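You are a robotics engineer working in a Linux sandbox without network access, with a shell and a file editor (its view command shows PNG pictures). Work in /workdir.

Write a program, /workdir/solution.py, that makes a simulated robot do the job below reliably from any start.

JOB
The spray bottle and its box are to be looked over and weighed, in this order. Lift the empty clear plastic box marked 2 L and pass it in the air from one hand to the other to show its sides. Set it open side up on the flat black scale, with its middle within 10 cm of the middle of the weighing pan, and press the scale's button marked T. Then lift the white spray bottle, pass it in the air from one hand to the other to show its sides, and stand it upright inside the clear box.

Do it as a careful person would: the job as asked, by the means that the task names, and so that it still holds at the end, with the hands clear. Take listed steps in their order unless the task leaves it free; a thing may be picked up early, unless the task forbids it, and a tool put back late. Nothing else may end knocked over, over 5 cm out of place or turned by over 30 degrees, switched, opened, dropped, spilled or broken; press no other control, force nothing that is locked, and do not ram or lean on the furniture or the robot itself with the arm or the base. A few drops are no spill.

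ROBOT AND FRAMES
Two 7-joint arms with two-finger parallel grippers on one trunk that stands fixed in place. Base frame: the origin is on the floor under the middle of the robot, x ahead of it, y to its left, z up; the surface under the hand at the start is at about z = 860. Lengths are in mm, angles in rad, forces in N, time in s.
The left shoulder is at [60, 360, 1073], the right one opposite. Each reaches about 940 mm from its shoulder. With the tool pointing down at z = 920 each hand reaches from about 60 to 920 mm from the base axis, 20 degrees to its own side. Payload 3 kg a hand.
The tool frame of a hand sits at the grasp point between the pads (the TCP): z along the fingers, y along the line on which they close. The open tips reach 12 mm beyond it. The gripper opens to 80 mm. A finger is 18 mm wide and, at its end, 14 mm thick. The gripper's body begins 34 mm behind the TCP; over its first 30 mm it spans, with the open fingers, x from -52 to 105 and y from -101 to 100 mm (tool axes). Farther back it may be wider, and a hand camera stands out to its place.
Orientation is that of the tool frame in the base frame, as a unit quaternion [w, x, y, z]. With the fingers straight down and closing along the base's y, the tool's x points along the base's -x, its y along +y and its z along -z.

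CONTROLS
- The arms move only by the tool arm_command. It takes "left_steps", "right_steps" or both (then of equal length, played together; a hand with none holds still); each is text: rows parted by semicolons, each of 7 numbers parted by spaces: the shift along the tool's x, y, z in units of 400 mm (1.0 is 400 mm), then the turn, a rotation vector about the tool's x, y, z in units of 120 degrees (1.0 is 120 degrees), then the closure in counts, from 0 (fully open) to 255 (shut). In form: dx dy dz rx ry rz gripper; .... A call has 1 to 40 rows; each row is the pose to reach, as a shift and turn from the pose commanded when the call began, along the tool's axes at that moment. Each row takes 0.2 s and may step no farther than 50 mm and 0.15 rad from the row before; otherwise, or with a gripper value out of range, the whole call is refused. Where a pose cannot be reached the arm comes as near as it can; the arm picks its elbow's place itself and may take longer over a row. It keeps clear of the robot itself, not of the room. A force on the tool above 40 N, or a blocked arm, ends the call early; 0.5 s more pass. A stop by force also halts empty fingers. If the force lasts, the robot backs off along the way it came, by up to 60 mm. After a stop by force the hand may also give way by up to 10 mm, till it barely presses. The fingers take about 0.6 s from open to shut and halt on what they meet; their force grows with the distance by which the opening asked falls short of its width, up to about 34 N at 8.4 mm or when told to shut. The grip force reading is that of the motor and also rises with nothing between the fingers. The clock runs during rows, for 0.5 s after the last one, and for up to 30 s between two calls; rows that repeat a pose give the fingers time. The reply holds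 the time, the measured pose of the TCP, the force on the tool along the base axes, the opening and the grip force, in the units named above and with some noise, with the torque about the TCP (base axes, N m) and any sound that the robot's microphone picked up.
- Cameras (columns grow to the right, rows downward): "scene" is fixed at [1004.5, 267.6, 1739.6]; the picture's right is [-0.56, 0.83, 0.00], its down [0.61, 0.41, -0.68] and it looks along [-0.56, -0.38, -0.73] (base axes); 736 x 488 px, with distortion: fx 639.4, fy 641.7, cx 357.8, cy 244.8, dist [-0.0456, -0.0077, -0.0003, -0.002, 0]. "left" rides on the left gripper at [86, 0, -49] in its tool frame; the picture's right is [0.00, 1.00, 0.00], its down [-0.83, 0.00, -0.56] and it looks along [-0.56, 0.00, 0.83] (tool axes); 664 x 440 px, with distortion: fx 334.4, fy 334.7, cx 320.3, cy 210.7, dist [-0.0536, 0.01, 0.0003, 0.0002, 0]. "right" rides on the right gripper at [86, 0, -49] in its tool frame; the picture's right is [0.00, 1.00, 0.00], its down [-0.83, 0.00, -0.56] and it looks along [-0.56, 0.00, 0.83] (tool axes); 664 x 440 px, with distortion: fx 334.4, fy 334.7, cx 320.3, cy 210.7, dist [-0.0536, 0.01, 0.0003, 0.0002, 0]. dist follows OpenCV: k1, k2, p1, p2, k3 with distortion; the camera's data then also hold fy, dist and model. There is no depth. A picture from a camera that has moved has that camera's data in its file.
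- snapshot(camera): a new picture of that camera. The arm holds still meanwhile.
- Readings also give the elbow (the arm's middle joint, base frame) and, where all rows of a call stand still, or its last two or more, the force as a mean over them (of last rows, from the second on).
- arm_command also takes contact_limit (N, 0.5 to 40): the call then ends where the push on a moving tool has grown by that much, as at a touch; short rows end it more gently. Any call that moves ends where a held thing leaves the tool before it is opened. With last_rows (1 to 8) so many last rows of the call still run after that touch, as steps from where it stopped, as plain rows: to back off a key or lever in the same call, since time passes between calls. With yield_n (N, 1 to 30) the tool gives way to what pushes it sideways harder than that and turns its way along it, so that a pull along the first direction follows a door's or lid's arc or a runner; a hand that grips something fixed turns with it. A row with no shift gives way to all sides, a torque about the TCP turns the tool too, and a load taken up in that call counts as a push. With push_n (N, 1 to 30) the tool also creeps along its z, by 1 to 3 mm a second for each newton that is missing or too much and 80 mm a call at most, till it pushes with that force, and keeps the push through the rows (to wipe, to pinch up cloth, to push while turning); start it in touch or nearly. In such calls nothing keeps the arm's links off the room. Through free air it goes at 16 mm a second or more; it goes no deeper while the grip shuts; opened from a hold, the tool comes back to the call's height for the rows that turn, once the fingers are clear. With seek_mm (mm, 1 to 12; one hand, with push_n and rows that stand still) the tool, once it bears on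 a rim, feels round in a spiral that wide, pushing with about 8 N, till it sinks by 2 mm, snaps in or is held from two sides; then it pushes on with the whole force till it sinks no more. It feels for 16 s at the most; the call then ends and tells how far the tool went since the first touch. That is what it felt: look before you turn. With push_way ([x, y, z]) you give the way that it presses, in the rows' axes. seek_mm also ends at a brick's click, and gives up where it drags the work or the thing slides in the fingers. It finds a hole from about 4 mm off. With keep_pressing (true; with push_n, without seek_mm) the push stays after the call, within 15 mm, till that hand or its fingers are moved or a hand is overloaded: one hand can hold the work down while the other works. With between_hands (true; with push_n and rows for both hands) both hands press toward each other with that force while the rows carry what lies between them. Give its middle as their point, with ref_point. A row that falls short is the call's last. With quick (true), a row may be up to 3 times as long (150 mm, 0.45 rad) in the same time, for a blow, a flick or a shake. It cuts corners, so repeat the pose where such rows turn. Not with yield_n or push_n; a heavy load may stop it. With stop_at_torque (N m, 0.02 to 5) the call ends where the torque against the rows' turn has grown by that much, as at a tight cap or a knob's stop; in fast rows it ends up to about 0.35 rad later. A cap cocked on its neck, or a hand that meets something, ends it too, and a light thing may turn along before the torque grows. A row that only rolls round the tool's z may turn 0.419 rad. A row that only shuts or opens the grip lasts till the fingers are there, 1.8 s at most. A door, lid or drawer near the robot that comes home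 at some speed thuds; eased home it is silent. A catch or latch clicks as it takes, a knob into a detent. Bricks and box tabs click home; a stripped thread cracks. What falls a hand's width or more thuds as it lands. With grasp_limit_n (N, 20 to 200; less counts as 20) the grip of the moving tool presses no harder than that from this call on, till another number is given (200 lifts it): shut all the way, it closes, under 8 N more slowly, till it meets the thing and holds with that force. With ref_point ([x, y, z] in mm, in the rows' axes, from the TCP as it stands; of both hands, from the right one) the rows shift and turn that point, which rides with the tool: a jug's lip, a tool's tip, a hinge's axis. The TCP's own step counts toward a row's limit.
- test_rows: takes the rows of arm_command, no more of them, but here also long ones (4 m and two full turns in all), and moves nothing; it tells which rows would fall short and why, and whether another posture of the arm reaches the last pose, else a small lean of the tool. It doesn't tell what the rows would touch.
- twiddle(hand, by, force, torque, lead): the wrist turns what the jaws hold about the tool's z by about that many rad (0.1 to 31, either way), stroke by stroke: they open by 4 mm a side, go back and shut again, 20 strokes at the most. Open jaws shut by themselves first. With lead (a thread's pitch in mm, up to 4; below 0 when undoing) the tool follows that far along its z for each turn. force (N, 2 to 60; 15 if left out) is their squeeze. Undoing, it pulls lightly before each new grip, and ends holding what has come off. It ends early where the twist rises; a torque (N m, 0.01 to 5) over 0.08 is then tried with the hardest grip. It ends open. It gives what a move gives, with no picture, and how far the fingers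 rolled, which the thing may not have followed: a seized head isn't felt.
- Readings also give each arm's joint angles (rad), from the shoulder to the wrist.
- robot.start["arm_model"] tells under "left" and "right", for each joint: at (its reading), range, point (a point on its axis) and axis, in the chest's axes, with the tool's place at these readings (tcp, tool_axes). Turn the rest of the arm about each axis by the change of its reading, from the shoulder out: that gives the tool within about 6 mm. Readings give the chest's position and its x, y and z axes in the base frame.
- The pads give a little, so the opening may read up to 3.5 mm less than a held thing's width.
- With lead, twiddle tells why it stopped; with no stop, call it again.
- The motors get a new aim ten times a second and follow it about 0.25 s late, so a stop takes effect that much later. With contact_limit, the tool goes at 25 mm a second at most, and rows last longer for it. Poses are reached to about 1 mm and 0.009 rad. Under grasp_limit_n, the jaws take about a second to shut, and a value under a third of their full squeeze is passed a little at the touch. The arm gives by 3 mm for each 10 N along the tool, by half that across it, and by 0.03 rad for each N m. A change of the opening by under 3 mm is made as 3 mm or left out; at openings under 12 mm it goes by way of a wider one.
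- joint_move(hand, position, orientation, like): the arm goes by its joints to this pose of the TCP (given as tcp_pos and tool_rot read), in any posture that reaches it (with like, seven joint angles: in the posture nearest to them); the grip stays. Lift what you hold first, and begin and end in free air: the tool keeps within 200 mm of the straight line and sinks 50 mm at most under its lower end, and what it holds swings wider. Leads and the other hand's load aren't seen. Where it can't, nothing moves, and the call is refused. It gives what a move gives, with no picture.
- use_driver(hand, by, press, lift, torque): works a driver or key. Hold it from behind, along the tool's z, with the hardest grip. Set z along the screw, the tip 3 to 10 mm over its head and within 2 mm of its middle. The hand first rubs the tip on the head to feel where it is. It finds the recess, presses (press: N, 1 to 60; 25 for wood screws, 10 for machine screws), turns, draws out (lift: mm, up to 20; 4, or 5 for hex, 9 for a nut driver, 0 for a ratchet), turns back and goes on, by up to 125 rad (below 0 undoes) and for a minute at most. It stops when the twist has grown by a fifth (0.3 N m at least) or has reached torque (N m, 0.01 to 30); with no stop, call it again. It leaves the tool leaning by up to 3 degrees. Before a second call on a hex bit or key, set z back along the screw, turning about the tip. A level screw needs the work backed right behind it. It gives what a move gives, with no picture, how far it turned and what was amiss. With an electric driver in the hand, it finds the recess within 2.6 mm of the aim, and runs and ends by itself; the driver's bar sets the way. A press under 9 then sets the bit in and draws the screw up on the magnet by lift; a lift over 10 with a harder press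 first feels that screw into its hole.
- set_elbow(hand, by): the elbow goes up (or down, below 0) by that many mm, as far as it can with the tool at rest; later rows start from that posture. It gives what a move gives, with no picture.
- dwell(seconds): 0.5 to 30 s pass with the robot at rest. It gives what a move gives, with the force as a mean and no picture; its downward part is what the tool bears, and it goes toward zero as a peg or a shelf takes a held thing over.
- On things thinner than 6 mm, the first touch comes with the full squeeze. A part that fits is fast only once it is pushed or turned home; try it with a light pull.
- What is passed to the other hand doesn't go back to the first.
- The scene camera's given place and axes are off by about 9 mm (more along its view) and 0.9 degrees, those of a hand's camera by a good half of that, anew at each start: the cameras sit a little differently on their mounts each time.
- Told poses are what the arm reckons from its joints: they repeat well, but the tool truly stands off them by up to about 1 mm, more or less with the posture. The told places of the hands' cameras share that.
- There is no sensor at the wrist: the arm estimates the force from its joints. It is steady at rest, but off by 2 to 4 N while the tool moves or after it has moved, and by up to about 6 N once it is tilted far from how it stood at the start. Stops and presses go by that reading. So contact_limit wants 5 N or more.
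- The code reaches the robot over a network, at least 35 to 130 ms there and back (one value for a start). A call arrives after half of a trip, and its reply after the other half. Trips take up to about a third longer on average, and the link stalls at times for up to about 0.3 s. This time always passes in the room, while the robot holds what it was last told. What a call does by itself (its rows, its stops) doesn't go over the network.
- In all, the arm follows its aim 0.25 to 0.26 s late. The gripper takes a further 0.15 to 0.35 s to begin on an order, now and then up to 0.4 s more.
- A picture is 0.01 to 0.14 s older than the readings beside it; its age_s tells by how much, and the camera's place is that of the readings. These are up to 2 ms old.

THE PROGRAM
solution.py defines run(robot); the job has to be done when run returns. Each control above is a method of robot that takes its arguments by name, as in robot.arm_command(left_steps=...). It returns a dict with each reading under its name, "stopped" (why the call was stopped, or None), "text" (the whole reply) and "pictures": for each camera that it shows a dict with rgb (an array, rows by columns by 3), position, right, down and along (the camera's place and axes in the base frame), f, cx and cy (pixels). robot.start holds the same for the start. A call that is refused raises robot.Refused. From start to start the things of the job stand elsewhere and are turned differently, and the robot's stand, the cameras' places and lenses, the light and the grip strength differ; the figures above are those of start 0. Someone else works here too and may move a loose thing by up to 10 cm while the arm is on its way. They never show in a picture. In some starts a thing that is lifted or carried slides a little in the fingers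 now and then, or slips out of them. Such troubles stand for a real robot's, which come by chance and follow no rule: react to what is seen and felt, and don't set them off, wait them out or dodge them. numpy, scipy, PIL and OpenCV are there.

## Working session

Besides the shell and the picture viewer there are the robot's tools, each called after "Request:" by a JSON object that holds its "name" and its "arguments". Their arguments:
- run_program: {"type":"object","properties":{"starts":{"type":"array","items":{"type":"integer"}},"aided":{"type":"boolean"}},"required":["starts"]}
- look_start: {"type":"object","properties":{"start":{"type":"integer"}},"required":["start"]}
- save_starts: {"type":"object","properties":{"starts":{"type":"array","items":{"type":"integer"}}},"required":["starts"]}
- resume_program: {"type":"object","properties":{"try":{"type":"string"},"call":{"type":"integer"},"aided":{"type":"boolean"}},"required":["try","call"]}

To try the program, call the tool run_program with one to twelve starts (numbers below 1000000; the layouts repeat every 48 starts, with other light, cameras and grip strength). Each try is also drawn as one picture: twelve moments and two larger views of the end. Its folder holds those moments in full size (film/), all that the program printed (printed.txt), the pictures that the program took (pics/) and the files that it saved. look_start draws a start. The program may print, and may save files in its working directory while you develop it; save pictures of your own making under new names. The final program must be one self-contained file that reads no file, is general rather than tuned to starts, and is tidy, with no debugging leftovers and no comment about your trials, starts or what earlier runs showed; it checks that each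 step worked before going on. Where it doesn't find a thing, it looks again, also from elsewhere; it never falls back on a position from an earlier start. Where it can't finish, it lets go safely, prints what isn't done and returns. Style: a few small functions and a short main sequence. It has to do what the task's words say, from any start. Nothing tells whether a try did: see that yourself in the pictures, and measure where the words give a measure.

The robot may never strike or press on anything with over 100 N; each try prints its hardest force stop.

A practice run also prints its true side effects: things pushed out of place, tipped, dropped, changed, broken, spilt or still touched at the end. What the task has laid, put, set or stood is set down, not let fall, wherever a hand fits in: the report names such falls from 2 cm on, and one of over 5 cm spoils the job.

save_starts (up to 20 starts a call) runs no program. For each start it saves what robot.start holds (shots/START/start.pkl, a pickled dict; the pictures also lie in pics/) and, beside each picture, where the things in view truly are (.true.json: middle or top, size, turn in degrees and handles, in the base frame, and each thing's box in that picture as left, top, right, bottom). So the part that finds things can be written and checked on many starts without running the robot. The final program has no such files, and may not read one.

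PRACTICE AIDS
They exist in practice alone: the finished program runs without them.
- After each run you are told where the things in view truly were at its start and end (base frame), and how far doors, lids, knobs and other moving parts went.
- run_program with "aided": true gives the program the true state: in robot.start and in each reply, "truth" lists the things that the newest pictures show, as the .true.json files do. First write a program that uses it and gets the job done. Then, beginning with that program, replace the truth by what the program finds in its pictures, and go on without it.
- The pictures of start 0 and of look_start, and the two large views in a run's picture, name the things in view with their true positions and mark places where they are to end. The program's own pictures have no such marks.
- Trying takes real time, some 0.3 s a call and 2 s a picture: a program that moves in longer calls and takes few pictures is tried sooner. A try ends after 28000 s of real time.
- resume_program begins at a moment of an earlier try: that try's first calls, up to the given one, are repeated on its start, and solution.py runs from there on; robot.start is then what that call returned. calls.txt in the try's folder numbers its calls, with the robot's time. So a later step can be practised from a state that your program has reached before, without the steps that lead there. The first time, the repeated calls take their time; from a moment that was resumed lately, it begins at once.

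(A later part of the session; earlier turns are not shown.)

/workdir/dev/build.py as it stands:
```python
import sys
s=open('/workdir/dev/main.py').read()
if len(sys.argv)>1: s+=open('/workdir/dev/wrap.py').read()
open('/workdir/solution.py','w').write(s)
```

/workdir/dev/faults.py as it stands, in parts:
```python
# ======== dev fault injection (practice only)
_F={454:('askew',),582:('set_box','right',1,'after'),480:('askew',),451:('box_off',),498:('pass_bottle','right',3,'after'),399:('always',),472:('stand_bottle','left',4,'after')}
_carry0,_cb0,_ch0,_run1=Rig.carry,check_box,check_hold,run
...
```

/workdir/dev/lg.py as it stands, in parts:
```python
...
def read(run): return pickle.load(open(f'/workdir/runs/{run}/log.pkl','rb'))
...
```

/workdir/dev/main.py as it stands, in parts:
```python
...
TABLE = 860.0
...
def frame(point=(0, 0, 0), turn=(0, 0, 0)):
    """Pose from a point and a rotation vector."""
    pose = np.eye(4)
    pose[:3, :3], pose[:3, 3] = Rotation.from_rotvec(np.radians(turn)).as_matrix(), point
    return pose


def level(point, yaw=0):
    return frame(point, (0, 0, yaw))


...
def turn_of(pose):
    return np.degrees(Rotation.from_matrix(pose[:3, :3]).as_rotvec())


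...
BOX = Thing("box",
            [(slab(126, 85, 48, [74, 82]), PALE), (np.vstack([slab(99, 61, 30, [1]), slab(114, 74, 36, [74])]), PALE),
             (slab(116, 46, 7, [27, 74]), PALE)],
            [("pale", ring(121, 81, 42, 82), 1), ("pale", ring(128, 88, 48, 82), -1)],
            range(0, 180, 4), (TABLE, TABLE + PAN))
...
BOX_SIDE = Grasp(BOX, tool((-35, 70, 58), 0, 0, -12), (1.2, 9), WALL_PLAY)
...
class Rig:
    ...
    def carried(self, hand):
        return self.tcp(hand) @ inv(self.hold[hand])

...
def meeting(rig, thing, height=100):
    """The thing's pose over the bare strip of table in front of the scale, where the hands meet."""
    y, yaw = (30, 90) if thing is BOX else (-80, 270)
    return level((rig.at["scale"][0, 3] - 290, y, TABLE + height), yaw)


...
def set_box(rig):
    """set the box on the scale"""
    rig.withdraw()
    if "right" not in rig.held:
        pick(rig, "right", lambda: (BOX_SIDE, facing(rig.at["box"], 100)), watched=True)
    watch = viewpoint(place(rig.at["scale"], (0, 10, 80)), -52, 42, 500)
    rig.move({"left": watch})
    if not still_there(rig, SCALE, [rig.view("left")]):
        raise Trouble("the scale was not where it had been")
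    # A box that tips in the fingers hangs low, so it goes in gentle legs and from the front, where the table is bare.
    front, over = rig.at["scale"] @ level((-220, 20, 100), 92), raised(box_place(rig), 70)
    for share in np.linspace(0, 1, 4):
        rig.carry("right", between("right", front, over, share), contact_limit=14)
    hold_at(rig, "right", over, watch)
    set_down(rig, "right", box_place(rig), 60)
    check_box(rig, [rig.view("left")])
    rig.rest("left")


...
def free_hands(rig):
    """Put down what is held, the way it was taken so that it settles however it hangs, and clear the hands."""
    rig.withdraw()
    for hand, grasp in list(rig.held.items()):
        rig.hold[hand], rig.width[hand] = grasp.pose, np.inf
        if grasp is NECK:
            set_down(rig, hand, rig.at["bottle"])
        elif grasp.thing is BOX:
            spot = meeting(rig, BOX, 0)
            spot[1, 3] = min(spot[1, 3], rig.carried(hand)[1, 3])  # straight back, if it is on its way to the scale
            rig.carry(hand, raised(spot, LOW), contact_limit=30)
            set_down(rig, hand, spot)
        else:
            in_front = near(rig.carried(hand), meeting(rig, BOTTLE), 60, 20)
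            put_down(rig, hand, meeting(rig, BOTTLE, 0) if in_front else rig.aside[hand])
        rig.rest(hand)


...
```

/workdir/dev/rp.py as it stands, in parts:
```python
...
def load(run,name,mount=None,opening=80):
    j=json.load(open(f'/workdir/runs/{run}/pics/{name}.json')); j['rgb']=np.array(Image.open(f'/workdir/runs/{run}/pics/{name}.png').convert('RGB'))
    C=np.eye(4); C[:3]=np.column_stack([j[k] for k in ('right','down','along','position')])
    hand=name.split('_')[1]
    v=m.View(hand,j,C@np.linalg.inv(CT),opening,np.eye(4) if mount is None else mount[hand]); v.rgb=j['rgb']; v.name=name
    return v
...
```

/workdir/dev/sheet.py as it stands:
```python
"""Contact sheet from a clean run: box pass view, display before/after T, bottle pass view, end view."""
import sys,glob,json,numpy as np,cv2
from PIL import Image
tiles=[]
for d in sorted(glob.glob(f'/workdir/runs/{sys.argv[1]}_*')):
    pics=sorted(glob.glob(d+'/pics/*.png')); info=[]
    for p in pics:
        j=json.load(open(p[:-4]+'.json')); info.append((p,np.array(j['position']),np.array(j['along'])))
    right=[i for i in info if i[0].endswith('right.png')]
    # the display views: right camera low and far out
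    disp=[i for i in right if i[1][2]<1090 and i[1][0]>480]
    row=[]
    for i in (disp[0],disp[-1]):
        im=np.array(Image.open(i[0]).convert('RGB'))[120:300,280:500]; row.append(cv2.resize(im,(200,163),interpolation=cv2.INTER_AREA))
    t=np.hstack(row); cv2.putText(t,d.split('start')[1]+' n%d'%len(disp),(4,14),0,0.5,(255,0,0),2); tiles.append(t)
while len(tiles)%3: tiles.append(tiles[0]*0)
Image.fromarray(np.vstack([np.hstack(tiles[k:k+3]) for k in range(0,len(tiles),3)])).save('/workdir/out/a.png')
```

```bash
cd /workdir && cat > dev/ik.py <<'E'
import pickle,glob,sys,numpy as np
sys.path.insert(0,'/workdir/dev'); import main as m
from scipy.optimize import least_squares
from scipy.spatial.transform import Rotation as R
st=pickle.load(open(sorted(glob.glob('/workdir/shots/*/start.pkl'))[0],'rb'))
am=st['arm_model']['right']
chest=np.array(st['chest position'])
def fk(q):
    T=np.eye(4)
    for at,p,ax,a in zip(am['at'],am['point'],am['axis'],q):
        r=R.from_rotvec(np.array(ax)*(a-at)).as_matrix(); M=np.eye(4); M[:3,:3]=r; p=np.array(p); M[:3,3]=p-r@p; T=T@M
    E=np.eye(4); E[:3,:3]=np.array(am['tool_axes']).T; E[:3,3]=am['tcp']
    return m.frame(chest)@T@E
def ik(G):
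    q0=np.array([0.3,-0.3,0.3,2.8,-0.1,0.4,-0.8])
    def f(q):
        d=np.linalg.inv(G)@fk(q); return np.r_[d[:3,3],m.turn_of(d)*5,(q[2]-0.25)*5]
    s=least_squares(f,q0); return np.round(s.x,2),np.round(np.abs(s.fun[:6]).max(),2)
if __name__=='__main__':
    print(am['range'])
    for x,y in ((443,-101),(443,30),(443,-140),(443,-172),(443,-200),(463,-172),(473,-172),(493,-172)):
        print(x,y,ik(m.level((x,y,860),90)@m.BOX_SIDE.pose),ik(m.level((x,y,905),90)@m.BOX_SIDE.pose)[0][3])
E
python3 dev/ik.py
```

```text
[[-2.86234, 2.86234], [-1.72788, 1.72788], [-2.86234, 2.86234], [0.10472, 3.03687], [-2.86234, 2.86234], [-0.57596, 3.12414], [-3.64774, 2.07694]]
443 -101 (array([ 0.4 , -0.26,  0.25,  2.87, -0.18,  0.36, -0.76]), np.float64(0.0)) 2.84
443 30 (array([ 0.61, -0.  ,  0.25,  2.56, -0.36,  0.47, -0.4 ]), np.float64(0.0)) 2.54
443 -140 (array([ 0.33, -0.33,  0.25,  2.94, -0.1 ,  0.34, -0.91]), np.float64(0.0)) 2.91
443 -172 (array([ 0.26, -0.38,  0.25,  3.  , -0.02,  0.33, -1.04]), np.float64(0.0)) 2.96
443 -200 (array([ 0.2 , -0.43,  0.25,  3.03,  0.04,  0.33, -1.17]), np.float64(0.0)) 3.0
463 -172 (array([ 0.22, -0.32,  0.25,  2.94, -0.05,  0.32, -1.06]), np.float64(0.0)) 2.91
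473 -172 (array([ 0.21, -0.29,  0.25,  2.92, -0.06,  0.32, -1.06]), np.float64(0.0)) 2.89
493 -172 (array([ 0.17, -0.23,  0.25,  2.86, -0.09,  0.32, -1.07]), np.float64(0.0)) 2.83
```

```bash
cd /workdir && python3 - <<'E'
s=open('dev/main.py').read()
old='level((-220, 20, 100), 92)'
assert old in s; s=s.replace(old,'level((-195, 20, 100), 92)')
old='''        elif grasp.thing is BOX:
            spot = meeting(rig, BOX, 0)
            spot[1, 3] = min(spot[1, 3], rig.carried(hand)[1, 3])  # straight back, if it is on its way to the scale
'''
new='''        elif grasp.thing is BOX:  # onto the bare strip: straight back, if it is already on its way to the scale
            y = min(rig.carried(hand)[1, 3], meeting(rig, BOX)[1, 3])
            spot = level((rig.at["scale"][0, 3] - 265, y, TABLE), 90)
'''
assert old in s; s=s.replace(old,new)
open('dev/main.py','w').write(s)
print(max(len(l) for l in s.splitlines()))
f=open('dev/faults.py').read()
f=f.replace("_F={454:","_F={447:('askew',),500:('askew',),425:('askew',),454:")
open('dev/faults.py','w').write(f)
E
cp dev/main.py dev/main_v17.py; python3 dev/build.py dev && cat dev/faults.py >> solution.py
```

```text
120
```

Request:
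{"name": "run_program", "arguments": {"starts": [283,276,280,78], "aided": true}}

```text
start 283: the program ran to its end; ended at 582 s after 268 calls; force stops 0; side effects: none; picture: runs/067_start283/film.png
truly, at the start (base frame, mm): finished parts box middle [447.0, 189.0, 901.0], turned -86.0 degrees; bench scale pan top [733.0, -200.0, 878.0], turned -90.0 degrees; bench scale tare button middle [629.0, -255.0, 879.0], slid to -0.0 (shut 0.0, open 2.0); spray bottle middle [421.0, -129.0, 995.0], turned -128.0 degrees; tray top [447.0, 189.0, 864.0], turned -86.0 degrees; spray bottle trigger middle [443.0, -100.0, 1085.0], turned to -0.0 degrees (shut 0.0, open 20.0); printed peg middle [620.0, 105.0, 875.0], turned -90.0 degrees; thick printed peg middle [605.0, 55.0, 875.0], turned -90.0 degrees; index card middle [630.0, 235.0, 861.0], turned -94.0 degrees; filament scrap middle [633.0, -328.0, 861.0], turned -60.0 degrees; printed hook middle [701.0, 71.0, 864.0], turned -65.0 degrees; printed base plate middle [735.0, 215.0, 866.0], turned -86.0 degrees; printed hook middle [631.0, -16.0, 864.0], turned -140.0 degrees; bench scale middle [715.0, -200.0, 869.0], turned -90.0 degrees; index card middle [635.0, 385.0, 861.0], turned -87.0 degrees; printed test cube middle [710.0, -35.0, 870.0], turned -75.0 degrees
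truly, at the end (base frame, mm): finished parts box middle [738.0, -166.0, 919.0], turned -54.0 degrees; bench scale tare button middle [629.0, -255.0, 879.0], slid to -0.0 (shut 0.0, open 2.0); spray bottle middle [728.0, -151.0, 1017.0], turned 134.0 degrees; tray top [738.0, -166.0, 882.0], turned -54.0 degrees; spray bottle trigger middle [754.0, -177.0, 1107.0], turned to -0.0 degrees (shut 0.0, open 20.0)
truly, parts that move: bench scale tare button slides from 0 (shut) to 2 (open) mm: -0 at the start, -0 to 2 on the way, -0 at the end; spray bottle trigger turns from 0 (shut) to 20 (open) degrees: -0 at the start, -0 to -0 on the way, -0 at the end; print head slides from 0 (shut) to 100 (open) mm: 90 at the start, 90 to 90 on the way, 90 at the end; printer spool turns from 0 (shut) to 360 (open) degrees: -0 at the start, -0 to -0 on the way, -0 at the end; printer file button slides from 0 (shut) to 2 (open) mm: -0 at the start, -0 to -0 on the way, -0 at the end; print bed slides from -32 (shut) to 32 (open) mm: 0 at the start, 0 to 0 on the way, 0 at the end; printer power switch turns from -11 (shut) to 11 (open) degrees: -11 at the start, -11 to -11 on the way, -11 at the end; printer heat button slides from 0 (shut) to 2 (open) mm: -0 at the start, -0 to -0 on the way, -0 at the end

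start 276: the program ran to its end; ended at 542 s after 260 calls; force stops 0; side effects: none; picture: runs/067_start276/film.png
truly, at the start (base frame, mm): finished parts box middle [500.0, 170.0, 901.0], turned -98.0 degrees; bench scale pan top [833.0, -200.0, 878.0], turned -90.0 degrees; bench scale tare button middle [729.0, -255.0, 879.0], slid to -0.0 (shut 0.0, open 2.0); spray bottle middle [464.0, -159.0, 995.0], turned -112.0 degrees; tray top [500.0, 170.0, 864.0], turned -98.0 degrees; spray bottle trigger middle [477.0, -125.0, 1085.0], turned to -0.0 degrees (shut 0.0, open 20.0); filament scrap middle [733.0, -328.0, 861.0], turned -60.0 degrees; index card middle [730.0, 235.0, 861.0], turned -94.0 degrees; printed peg middle [720.0, 105.0, 875.0], turned -90.0 degrees; thick printed peg middle [705.0, 55.0, 875.0], turned -90.0 degrees; bench scale middle [815.0, -200.0, 869.0], turned -90.0 degrees; index card middle [735.0, 385.0, 861.0], turned -87.0 degrees; printed base plate middle [835.0, 215.0, 866.0], turned -86.0 degrees; printer file button middle [802.0, -494.0, 889.0], slid to -0.0 (shut 0.0, open 2.0); printed hook middle [731.0, -16.0, 864.0], turned -140.0 degrees; printed hook middle [801.0, 71.0, 864.0], turned -65.0 degrees
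truly, at the end (base frame, mm): finished parts box middle [839.0, -168.0, 919.0], turned -55.0 degrees; bench scale tare button middle [729.0, -255.0, 879.0], slid to -0.0 (shut 0.0, open 2.0); spray bottle middle [831.0, -150.0, 1017.0], turned 134.0 degrees
truly, parts that move: bench scale tare button slides from 0 (shut) to 2 (open) mm: -0 at the start, -0 to 2 on the way, -0 at the end; spray bottle trigger turns from 0 (shut) to 20 (open) degrees: -0 at the start, -0 to -0 on the way, -0 at the end; printer file button slides from 0 (shut) to 2 (open) mm: -0 at the start, -0 to -0 on the way, -0 at the end; printer heat button slides from 0 (shut) to 2 (open) mm: -0 at the start, -0 to -0 on the way, -0 at the end; printer power switch turns from -11 (shut) to 11 (open) degrees: -11 at the start, -11 to -11 on the way, -11 at the end; print head slides from 0 (shut) to 100 (open) mm: 90 at the start, 90 to 90 on the way, 90 at the end; print bed slides from -32 (shut) to 32 (open) mm: 0 at the start, 0 to 0 on the way, 0 at the end; printer print button slides from 0 (shut) to 2 (open) mm: -0 at the start, -0 to -0 on the way, -0 at the end

start 280: the program ran to its end; ended at 571 s after 275 calls; force stops 0; side effects: none; picture: runs/067_start280/film.png
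truly, at the start (base frame, mm): finished parts box middle [425.0, 220.0, 901.0], turned -85.0 degrees; bench scale pan top [733.0, -100.0, 878.0], turned -90.0 degrees; bench scale tare button middle [629.0, -155.0, 879.0], slid to -0.0 (shut 0.0, open 2.0); spray bottle middle [470.0, -170.0, 995.0], turned 88.0 degrees; tray top [425.0, 220.0, 864.0], turned -85.0 degrees; spray bottle trigger middle [469.0, -207.0, 1085.0], turned to -0.0 degrees (shut 0.0, open 20.0); print head middle [841.0, -401.0, 1080.0], slid to 90.0 (shut 0.0, open 100.0); thick printed peg middle [605.0, 155.0, 875.0], turned -90.0 degrees; printed peg middle [620.0, 205.0, 875.0], turned -90.0 degrees; filament scrap middle [633.0, -228.0, 861.0], turned -60.0 degrees; printer file button middle [702.0, -394.0, 889.0], slid to -0.0 (shut 0.0, open 2.0); index card middle [630.0, 335.0, 861.0], turned -94.0 degrees; printer heat button middle [702.0, -426.0, 889.0], slid to -0.0 (shut 0.0, open 2.0); printer spool middle [908.0, -400.0, 1138.0], turned to -0.0 degrees (shut 0.0, open 360.0); printer print button middle [702.0, -458.0, 889.0], slid to -0.0 (shut 0.0, open 2.0); printed hook middle [631.0, 84.0, 864.0], turned -140.0 degrees
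truly, at the end (base frame, mm): finished parts box middle [740.0, -65.0, 919.0], turned -55.0 degrees; bench scale tare button middle [629.0, -155.0, 879.0], slid to -0.0 (shut 0.0, open 2.0); spray bottle middle [731.0, -50.0, 1017.0], turned 134.0 degrees
truly, parts that move: bench scale tare button slides from 0 (shut) to 2 (open) mm: -0 at the start, -0 to 2 on the way, -0 at the end; spray bottle trigger turns from 0 (shut) to 20 (open) degrees: -0 at the start, -0 to -0 on the way, -0 at the end; print head slides from 0 (shut) to 100 (open) mm: 90 at the start, 90 to 90 on the way, 90 at the end; printer file button slides from 0 (shut) to 2 (open) mm: -0 at the start, -0 to -0 on the way, -0 at the end; printer heat button slides from 0 (shut) to 2 (open) mm: -0 at the start, -0 to -0 on the way, -0 at the end; printer spool turns from 0 (shut) to 360 (open) degrees: -0 at the start, -0 to -0 on the way, -0 at the end; printer print button slides from 0 (shut) to 2 (open) mm: -0 at the start, -0 to -0 on the way, -0 at the end; print bed slides from -32 (shut) to 32 (open) mm: 0 at the start, 0 to 0 on the way, 0 at the end

start 78: the program ran to its end; ended at 561 s after 262 calls; force stops 0; side effects: none; picture: runs/067_start78/film.png
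truly, at the start (base frame, mm): finished parts box middle [480.0, 172.0, 901.0], turned -170.0 degrees; bench scale pan top [783.0, -200.0, 878.0], turned -90.0 degrees; bench scale tare button middle [679.0, -255.0, 879.0], slid to -0.0 (shut 0.0, open 2.0); spray bottle middle [516.0, -271.0, 995.0], turned 141.0 degrees; spray bottle trigger middle [544.0, -294.0, 1085.0], turned to -0.0 degrees (shut 0.0, open 20.0); index card middle [680.0, 235.0, 861.0], turned -94.0 degrees; printed peg middle [670.0, 105.0, 875.0], turned -90.0 degrees; thick printed peg middle [655.0, 55.0, 875.0], turned -90.0 degrees; printed base plate middle [785.0, 215.0, 866.0], turned -86.0 degrees; index card middle [685.0, 385.0, 861.0], turned -87.0 degrees; printed hook middle [751.0, 71.0, 864.0], turned -65.0 degrees; filament scrap middle [683.0, -328.0, 861.0], turned -60.0 degrees; index card middle [790.0, 380.0, 861.0], turned -97.0 degrees; printed hook middle [681.0, -16.0, 864.0], turned -140.0 degrees; bench scale middle [765.0, -200.0, 869.0], turned -90.0 degrees; filament scrap middle [878.0, 299.0, 861.0], turned -110.0 degrees
truly, at the end (base frame, mm): finished parts box middle [789.0, -165.0, 919.0], turned -54.0 degrees; bench scale pan top [783.0, -200.0, 878.0], turned -90.0 degrees; bench scale tare button middle [679.0, -255.0, 879.0], slid to -0.0 (shut 0.0, open 2.0); spray bottle middle [779.0, -150.0, 1017.0], turned 134.0 degrees; tray top [789.0, -165.0, 882.0], turned -54.0 degrees
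truly, parts that move: bench scale tare button slides from 0 (shut) to 2 (open) mm: -0 at the start, -0 to 2 on the way, -0 at the end; spray bottle trigger turns from 0 (shut) to 20 (open) degrees: -0 at the start, -0 to -0 on the way, -0 at the end; printer file button slides from 0 (shut) to 2 (open) mm: -0 at the start, -0 to -0 on the way, -0 at the end; print head slides from 0 (shut) to 100 (open) mm: 90 at the start, 90 to 90 on the way, 90 at the end; printer heat button slides from 0 (shut) to 2 (open) mm: -0 at the start, -0 to -0 on the way, -0 at the end; printer spool turns from 0 (shut) to 360 (open) degrees: -0 at the start, -0 to -0 on the way, -0 at the end; print bed slides from -32 (shut) to 32 (open) mm: 0 at the start, 0 to 0 on the way, 0 at the end; printer power switch turns from -11 (shut) to 11 (open) degrees: -11 at the start, -11 to -11 on the way, -11 at the end
```

```bash
cd /workdir && for s in 283 276 280 78; do echo == $s; grep -E '^(Trouble|Done|Not done|Could|The )' runs/067_start$s/printed.txt | cut -c1-130; done; echo; awk '/STEP set_box/{f=1} /STEP press_tare/{f=0} f' runs/067_start283/printed.txt | grep -E '^  r' | cut -c1-120 | head -28
```

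```text
== 283
Trouble while trying to pass the box from the left hand to the right: injected askew
Trouble while trying to set the box on the scale: injected askew
Trouble while trying to pass the bottle from the right hand to the left: injected askew
Trouble while trying to stand the bottle in the box: injected askew
Trouble while trying to stand the bottle in the box: injected askew
Done: the bottle stands in the tared box on the scale.
== 276
Trouble while trying to pass the box from the left hand to the right: injected askew
Trouble while trying to set the box on the scale: injected askew
Trouble while trying to pass the bottle from the right hand to the left: injected askew
Trouble while trying to stand the bottle in the box: injected askew
Trouble while trying to stand the bottle in the box: injected askew
Done: the bottle stands in the tared box on the scale.
== 280
Trouble while trying to pass the box from the left hand to the right: injected askew
Trouble while trying to set the box on the scale: injected askew
Trouble while trying to pass the bottle from the right hand to the left: injected askew
Trouble while trying to stand the bottle in the box: injected askew
Trouble while trying to stand the bottle in the box: injected askew
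The bottle slid in the left hand and is taken anew.
Done: the bottle stands in the tared box on the scale.
== 78
Trouble while trying to pass the box from the left hand to the right: injected askew
Trouble while trying to set the box on the scale: injected askew
Trouble while trying to pass the bottle from the right hand to the left: injected askew
Trouble while trying to stand the bottle in the box: injected askew
Trouble while trying to stand the bottle in the box: injected askew
Done: the bottle stands in the tared box on the scale.

  r 182.9 [ 470 -215 1018] e1/0.7 Fz 1.1 op 3.2 q 0.3 -0.4 0.1 2.7 -0.0 0.7 -1.2 14 
  r 186.6 [ 546 -224 1014] e1/0.3 Fz 0.9 op 3.2 q 0.3 -0.1 0.0 2.5 -0.0 0.6 -1.5 14 
  r 190.3 [ 623 -230 1009] e1/0.5 Fz 2.0 op 3.2 q 0.3 0.1 -0.0 2.2 0.1 0.7 -1.8 14 
  r 194.2 [ 702 -235 1005] e2/0.5 Fz 1.1 op 3.2 q 0.2 0.3 -0.0 1.9 0.1 0.8 -2.1 14 
  r 213.1 [ 398 -200  963] e1/0.6 Fz 0.7 op 3.2 q 0.3 -0.4 0.2 2.9 -0.0 0.5 -1.1 30 
  r 216.4 [ 399 -199  920] e14/0.4 Fz 1.6 op 3.2 q 0.2 -0.3 0.2 2.9 -0.1 0.3 -1.0 6 stopped in row 12 (right hand): TOUC
  r 219.3 [ 399 -200  919] e1/0.6 Fz 0.5 op 79.7 q 0.2 -0.3 0.2 2.9 -0.1 0.3 -1.0  
  r 221.8 [ 376 -200 1036] e2/0.7 Fz -0.2 op 79.7 q 0.4 -0.7 0.2 2.8 0.0 0.8 -1.1  
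  r 224.4 [ 377 -201 1270] e3/0.6 Fz 1.6 op 79.7 q 0.3 -0.7 0.1 2.3 -0.0 1.4 -1.1  
  r 228.4 [ 440 -370 1300] e1/0.4 Fz 0.7 op 79.7 q -0.1 -0.5 0.1 2.0 0.0 1.7 -0.1  
  r 232.5 [ 374 -201 1269] e1/0.5 Fz 1.5 op 79.7 q 0.3 -0.7 0.1 2.3 -0.0 1.4 -1.1  
  r 235.3 [ 374 -202 1035] e1/0.5 Fz 1.6 op 79.7 q 0.3 -0.7 0.2 2.9 0.0 0.8 -1.1  
  r 237.3 [ 388 -202  971] e2/0.5 Fz 1.3 op 79.7 q 0.3 -0.5 0.2 2.9 -0.0 0.6 -1.1  
  r 240.5 [ 398 -203  918] e1/0.6 Fz 1.1 op 79.7 q 0.2 -0.3 0.2 2.9 -0.1 0.3 -1.0 14 
  r 242.9 [ 398 -203  918] e1/0.7 Fz 0.8 op 3.0 q 0.2 -0.3 0.2 2.9 -0.1 0.3 -1.0  
  r 245.3 [ 398 -203  963] e1/0.2 Fz -1.0 op 3.0 q 0.3 -0.4 0.2 2.9 -0.0 0.5 -1.1  
  r 256.6 [ 471 -217 1018] e1/0.2 Fz -2.0 op 3.0 q 0.3 -0.4 0.1 2.7 -0.1 0.6 -1.2 14 
  r 260.3 [ 545 -225 1013] e1/0.2 Fz -1.1 op 3.0 q 0.3 -0.1 -0.0 2.5 -0.0 0.6 -1.5 14 
  r 264.1 [ 624 -232 1009] e1/0.2 Fz -1.2 op 3.0 q 0.3 0.1 -0.1 2.2 0.1 0.7 -1.8 14 
  r 267.9 [ 702 -236 1005] e1/0.3 Fz -1.2 op 3.0 q 0.2 0.3 -0.0 1.9 0.1 0.8 -2.1 14 
  r 272.3 [ 704 -237  936] e13/0.8 Fz -0.7 op 3.0 q 0.2 0.4 -0.0 1.9 0.2 0.6 -2.2 6 stopped in row 16 (right hand): TOUC
  r 274.3 [ 703 -236  935] e1/0.4 Fz 0.8 op 59.7 q 0.2 0.4 -0.0 1.9 0.2 0.6 -2.1  
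  r 276.8 [ 686 -251 1053] e0/0.4 Fz 1.7 op 59.7 q 0.2 0.2 -0.0 1.9 0.1 0.9 -2.1  
```

```bash
cd /workdir && python3 dev/build.py && md5sum solution.py && cp solution.py dev/solution_v17_clean.py && python3 -m pyflakes solution.py 2>&1 | head; grep -nE 'truth|open\(|pickle|start[0-9]|run [0-9]' solution.py; python3 dev/sheet.py 063
```

```text
a63199ddbfeff63fad197c5f58176c1e  solution.py
python3.13: No module named pyflakes
```

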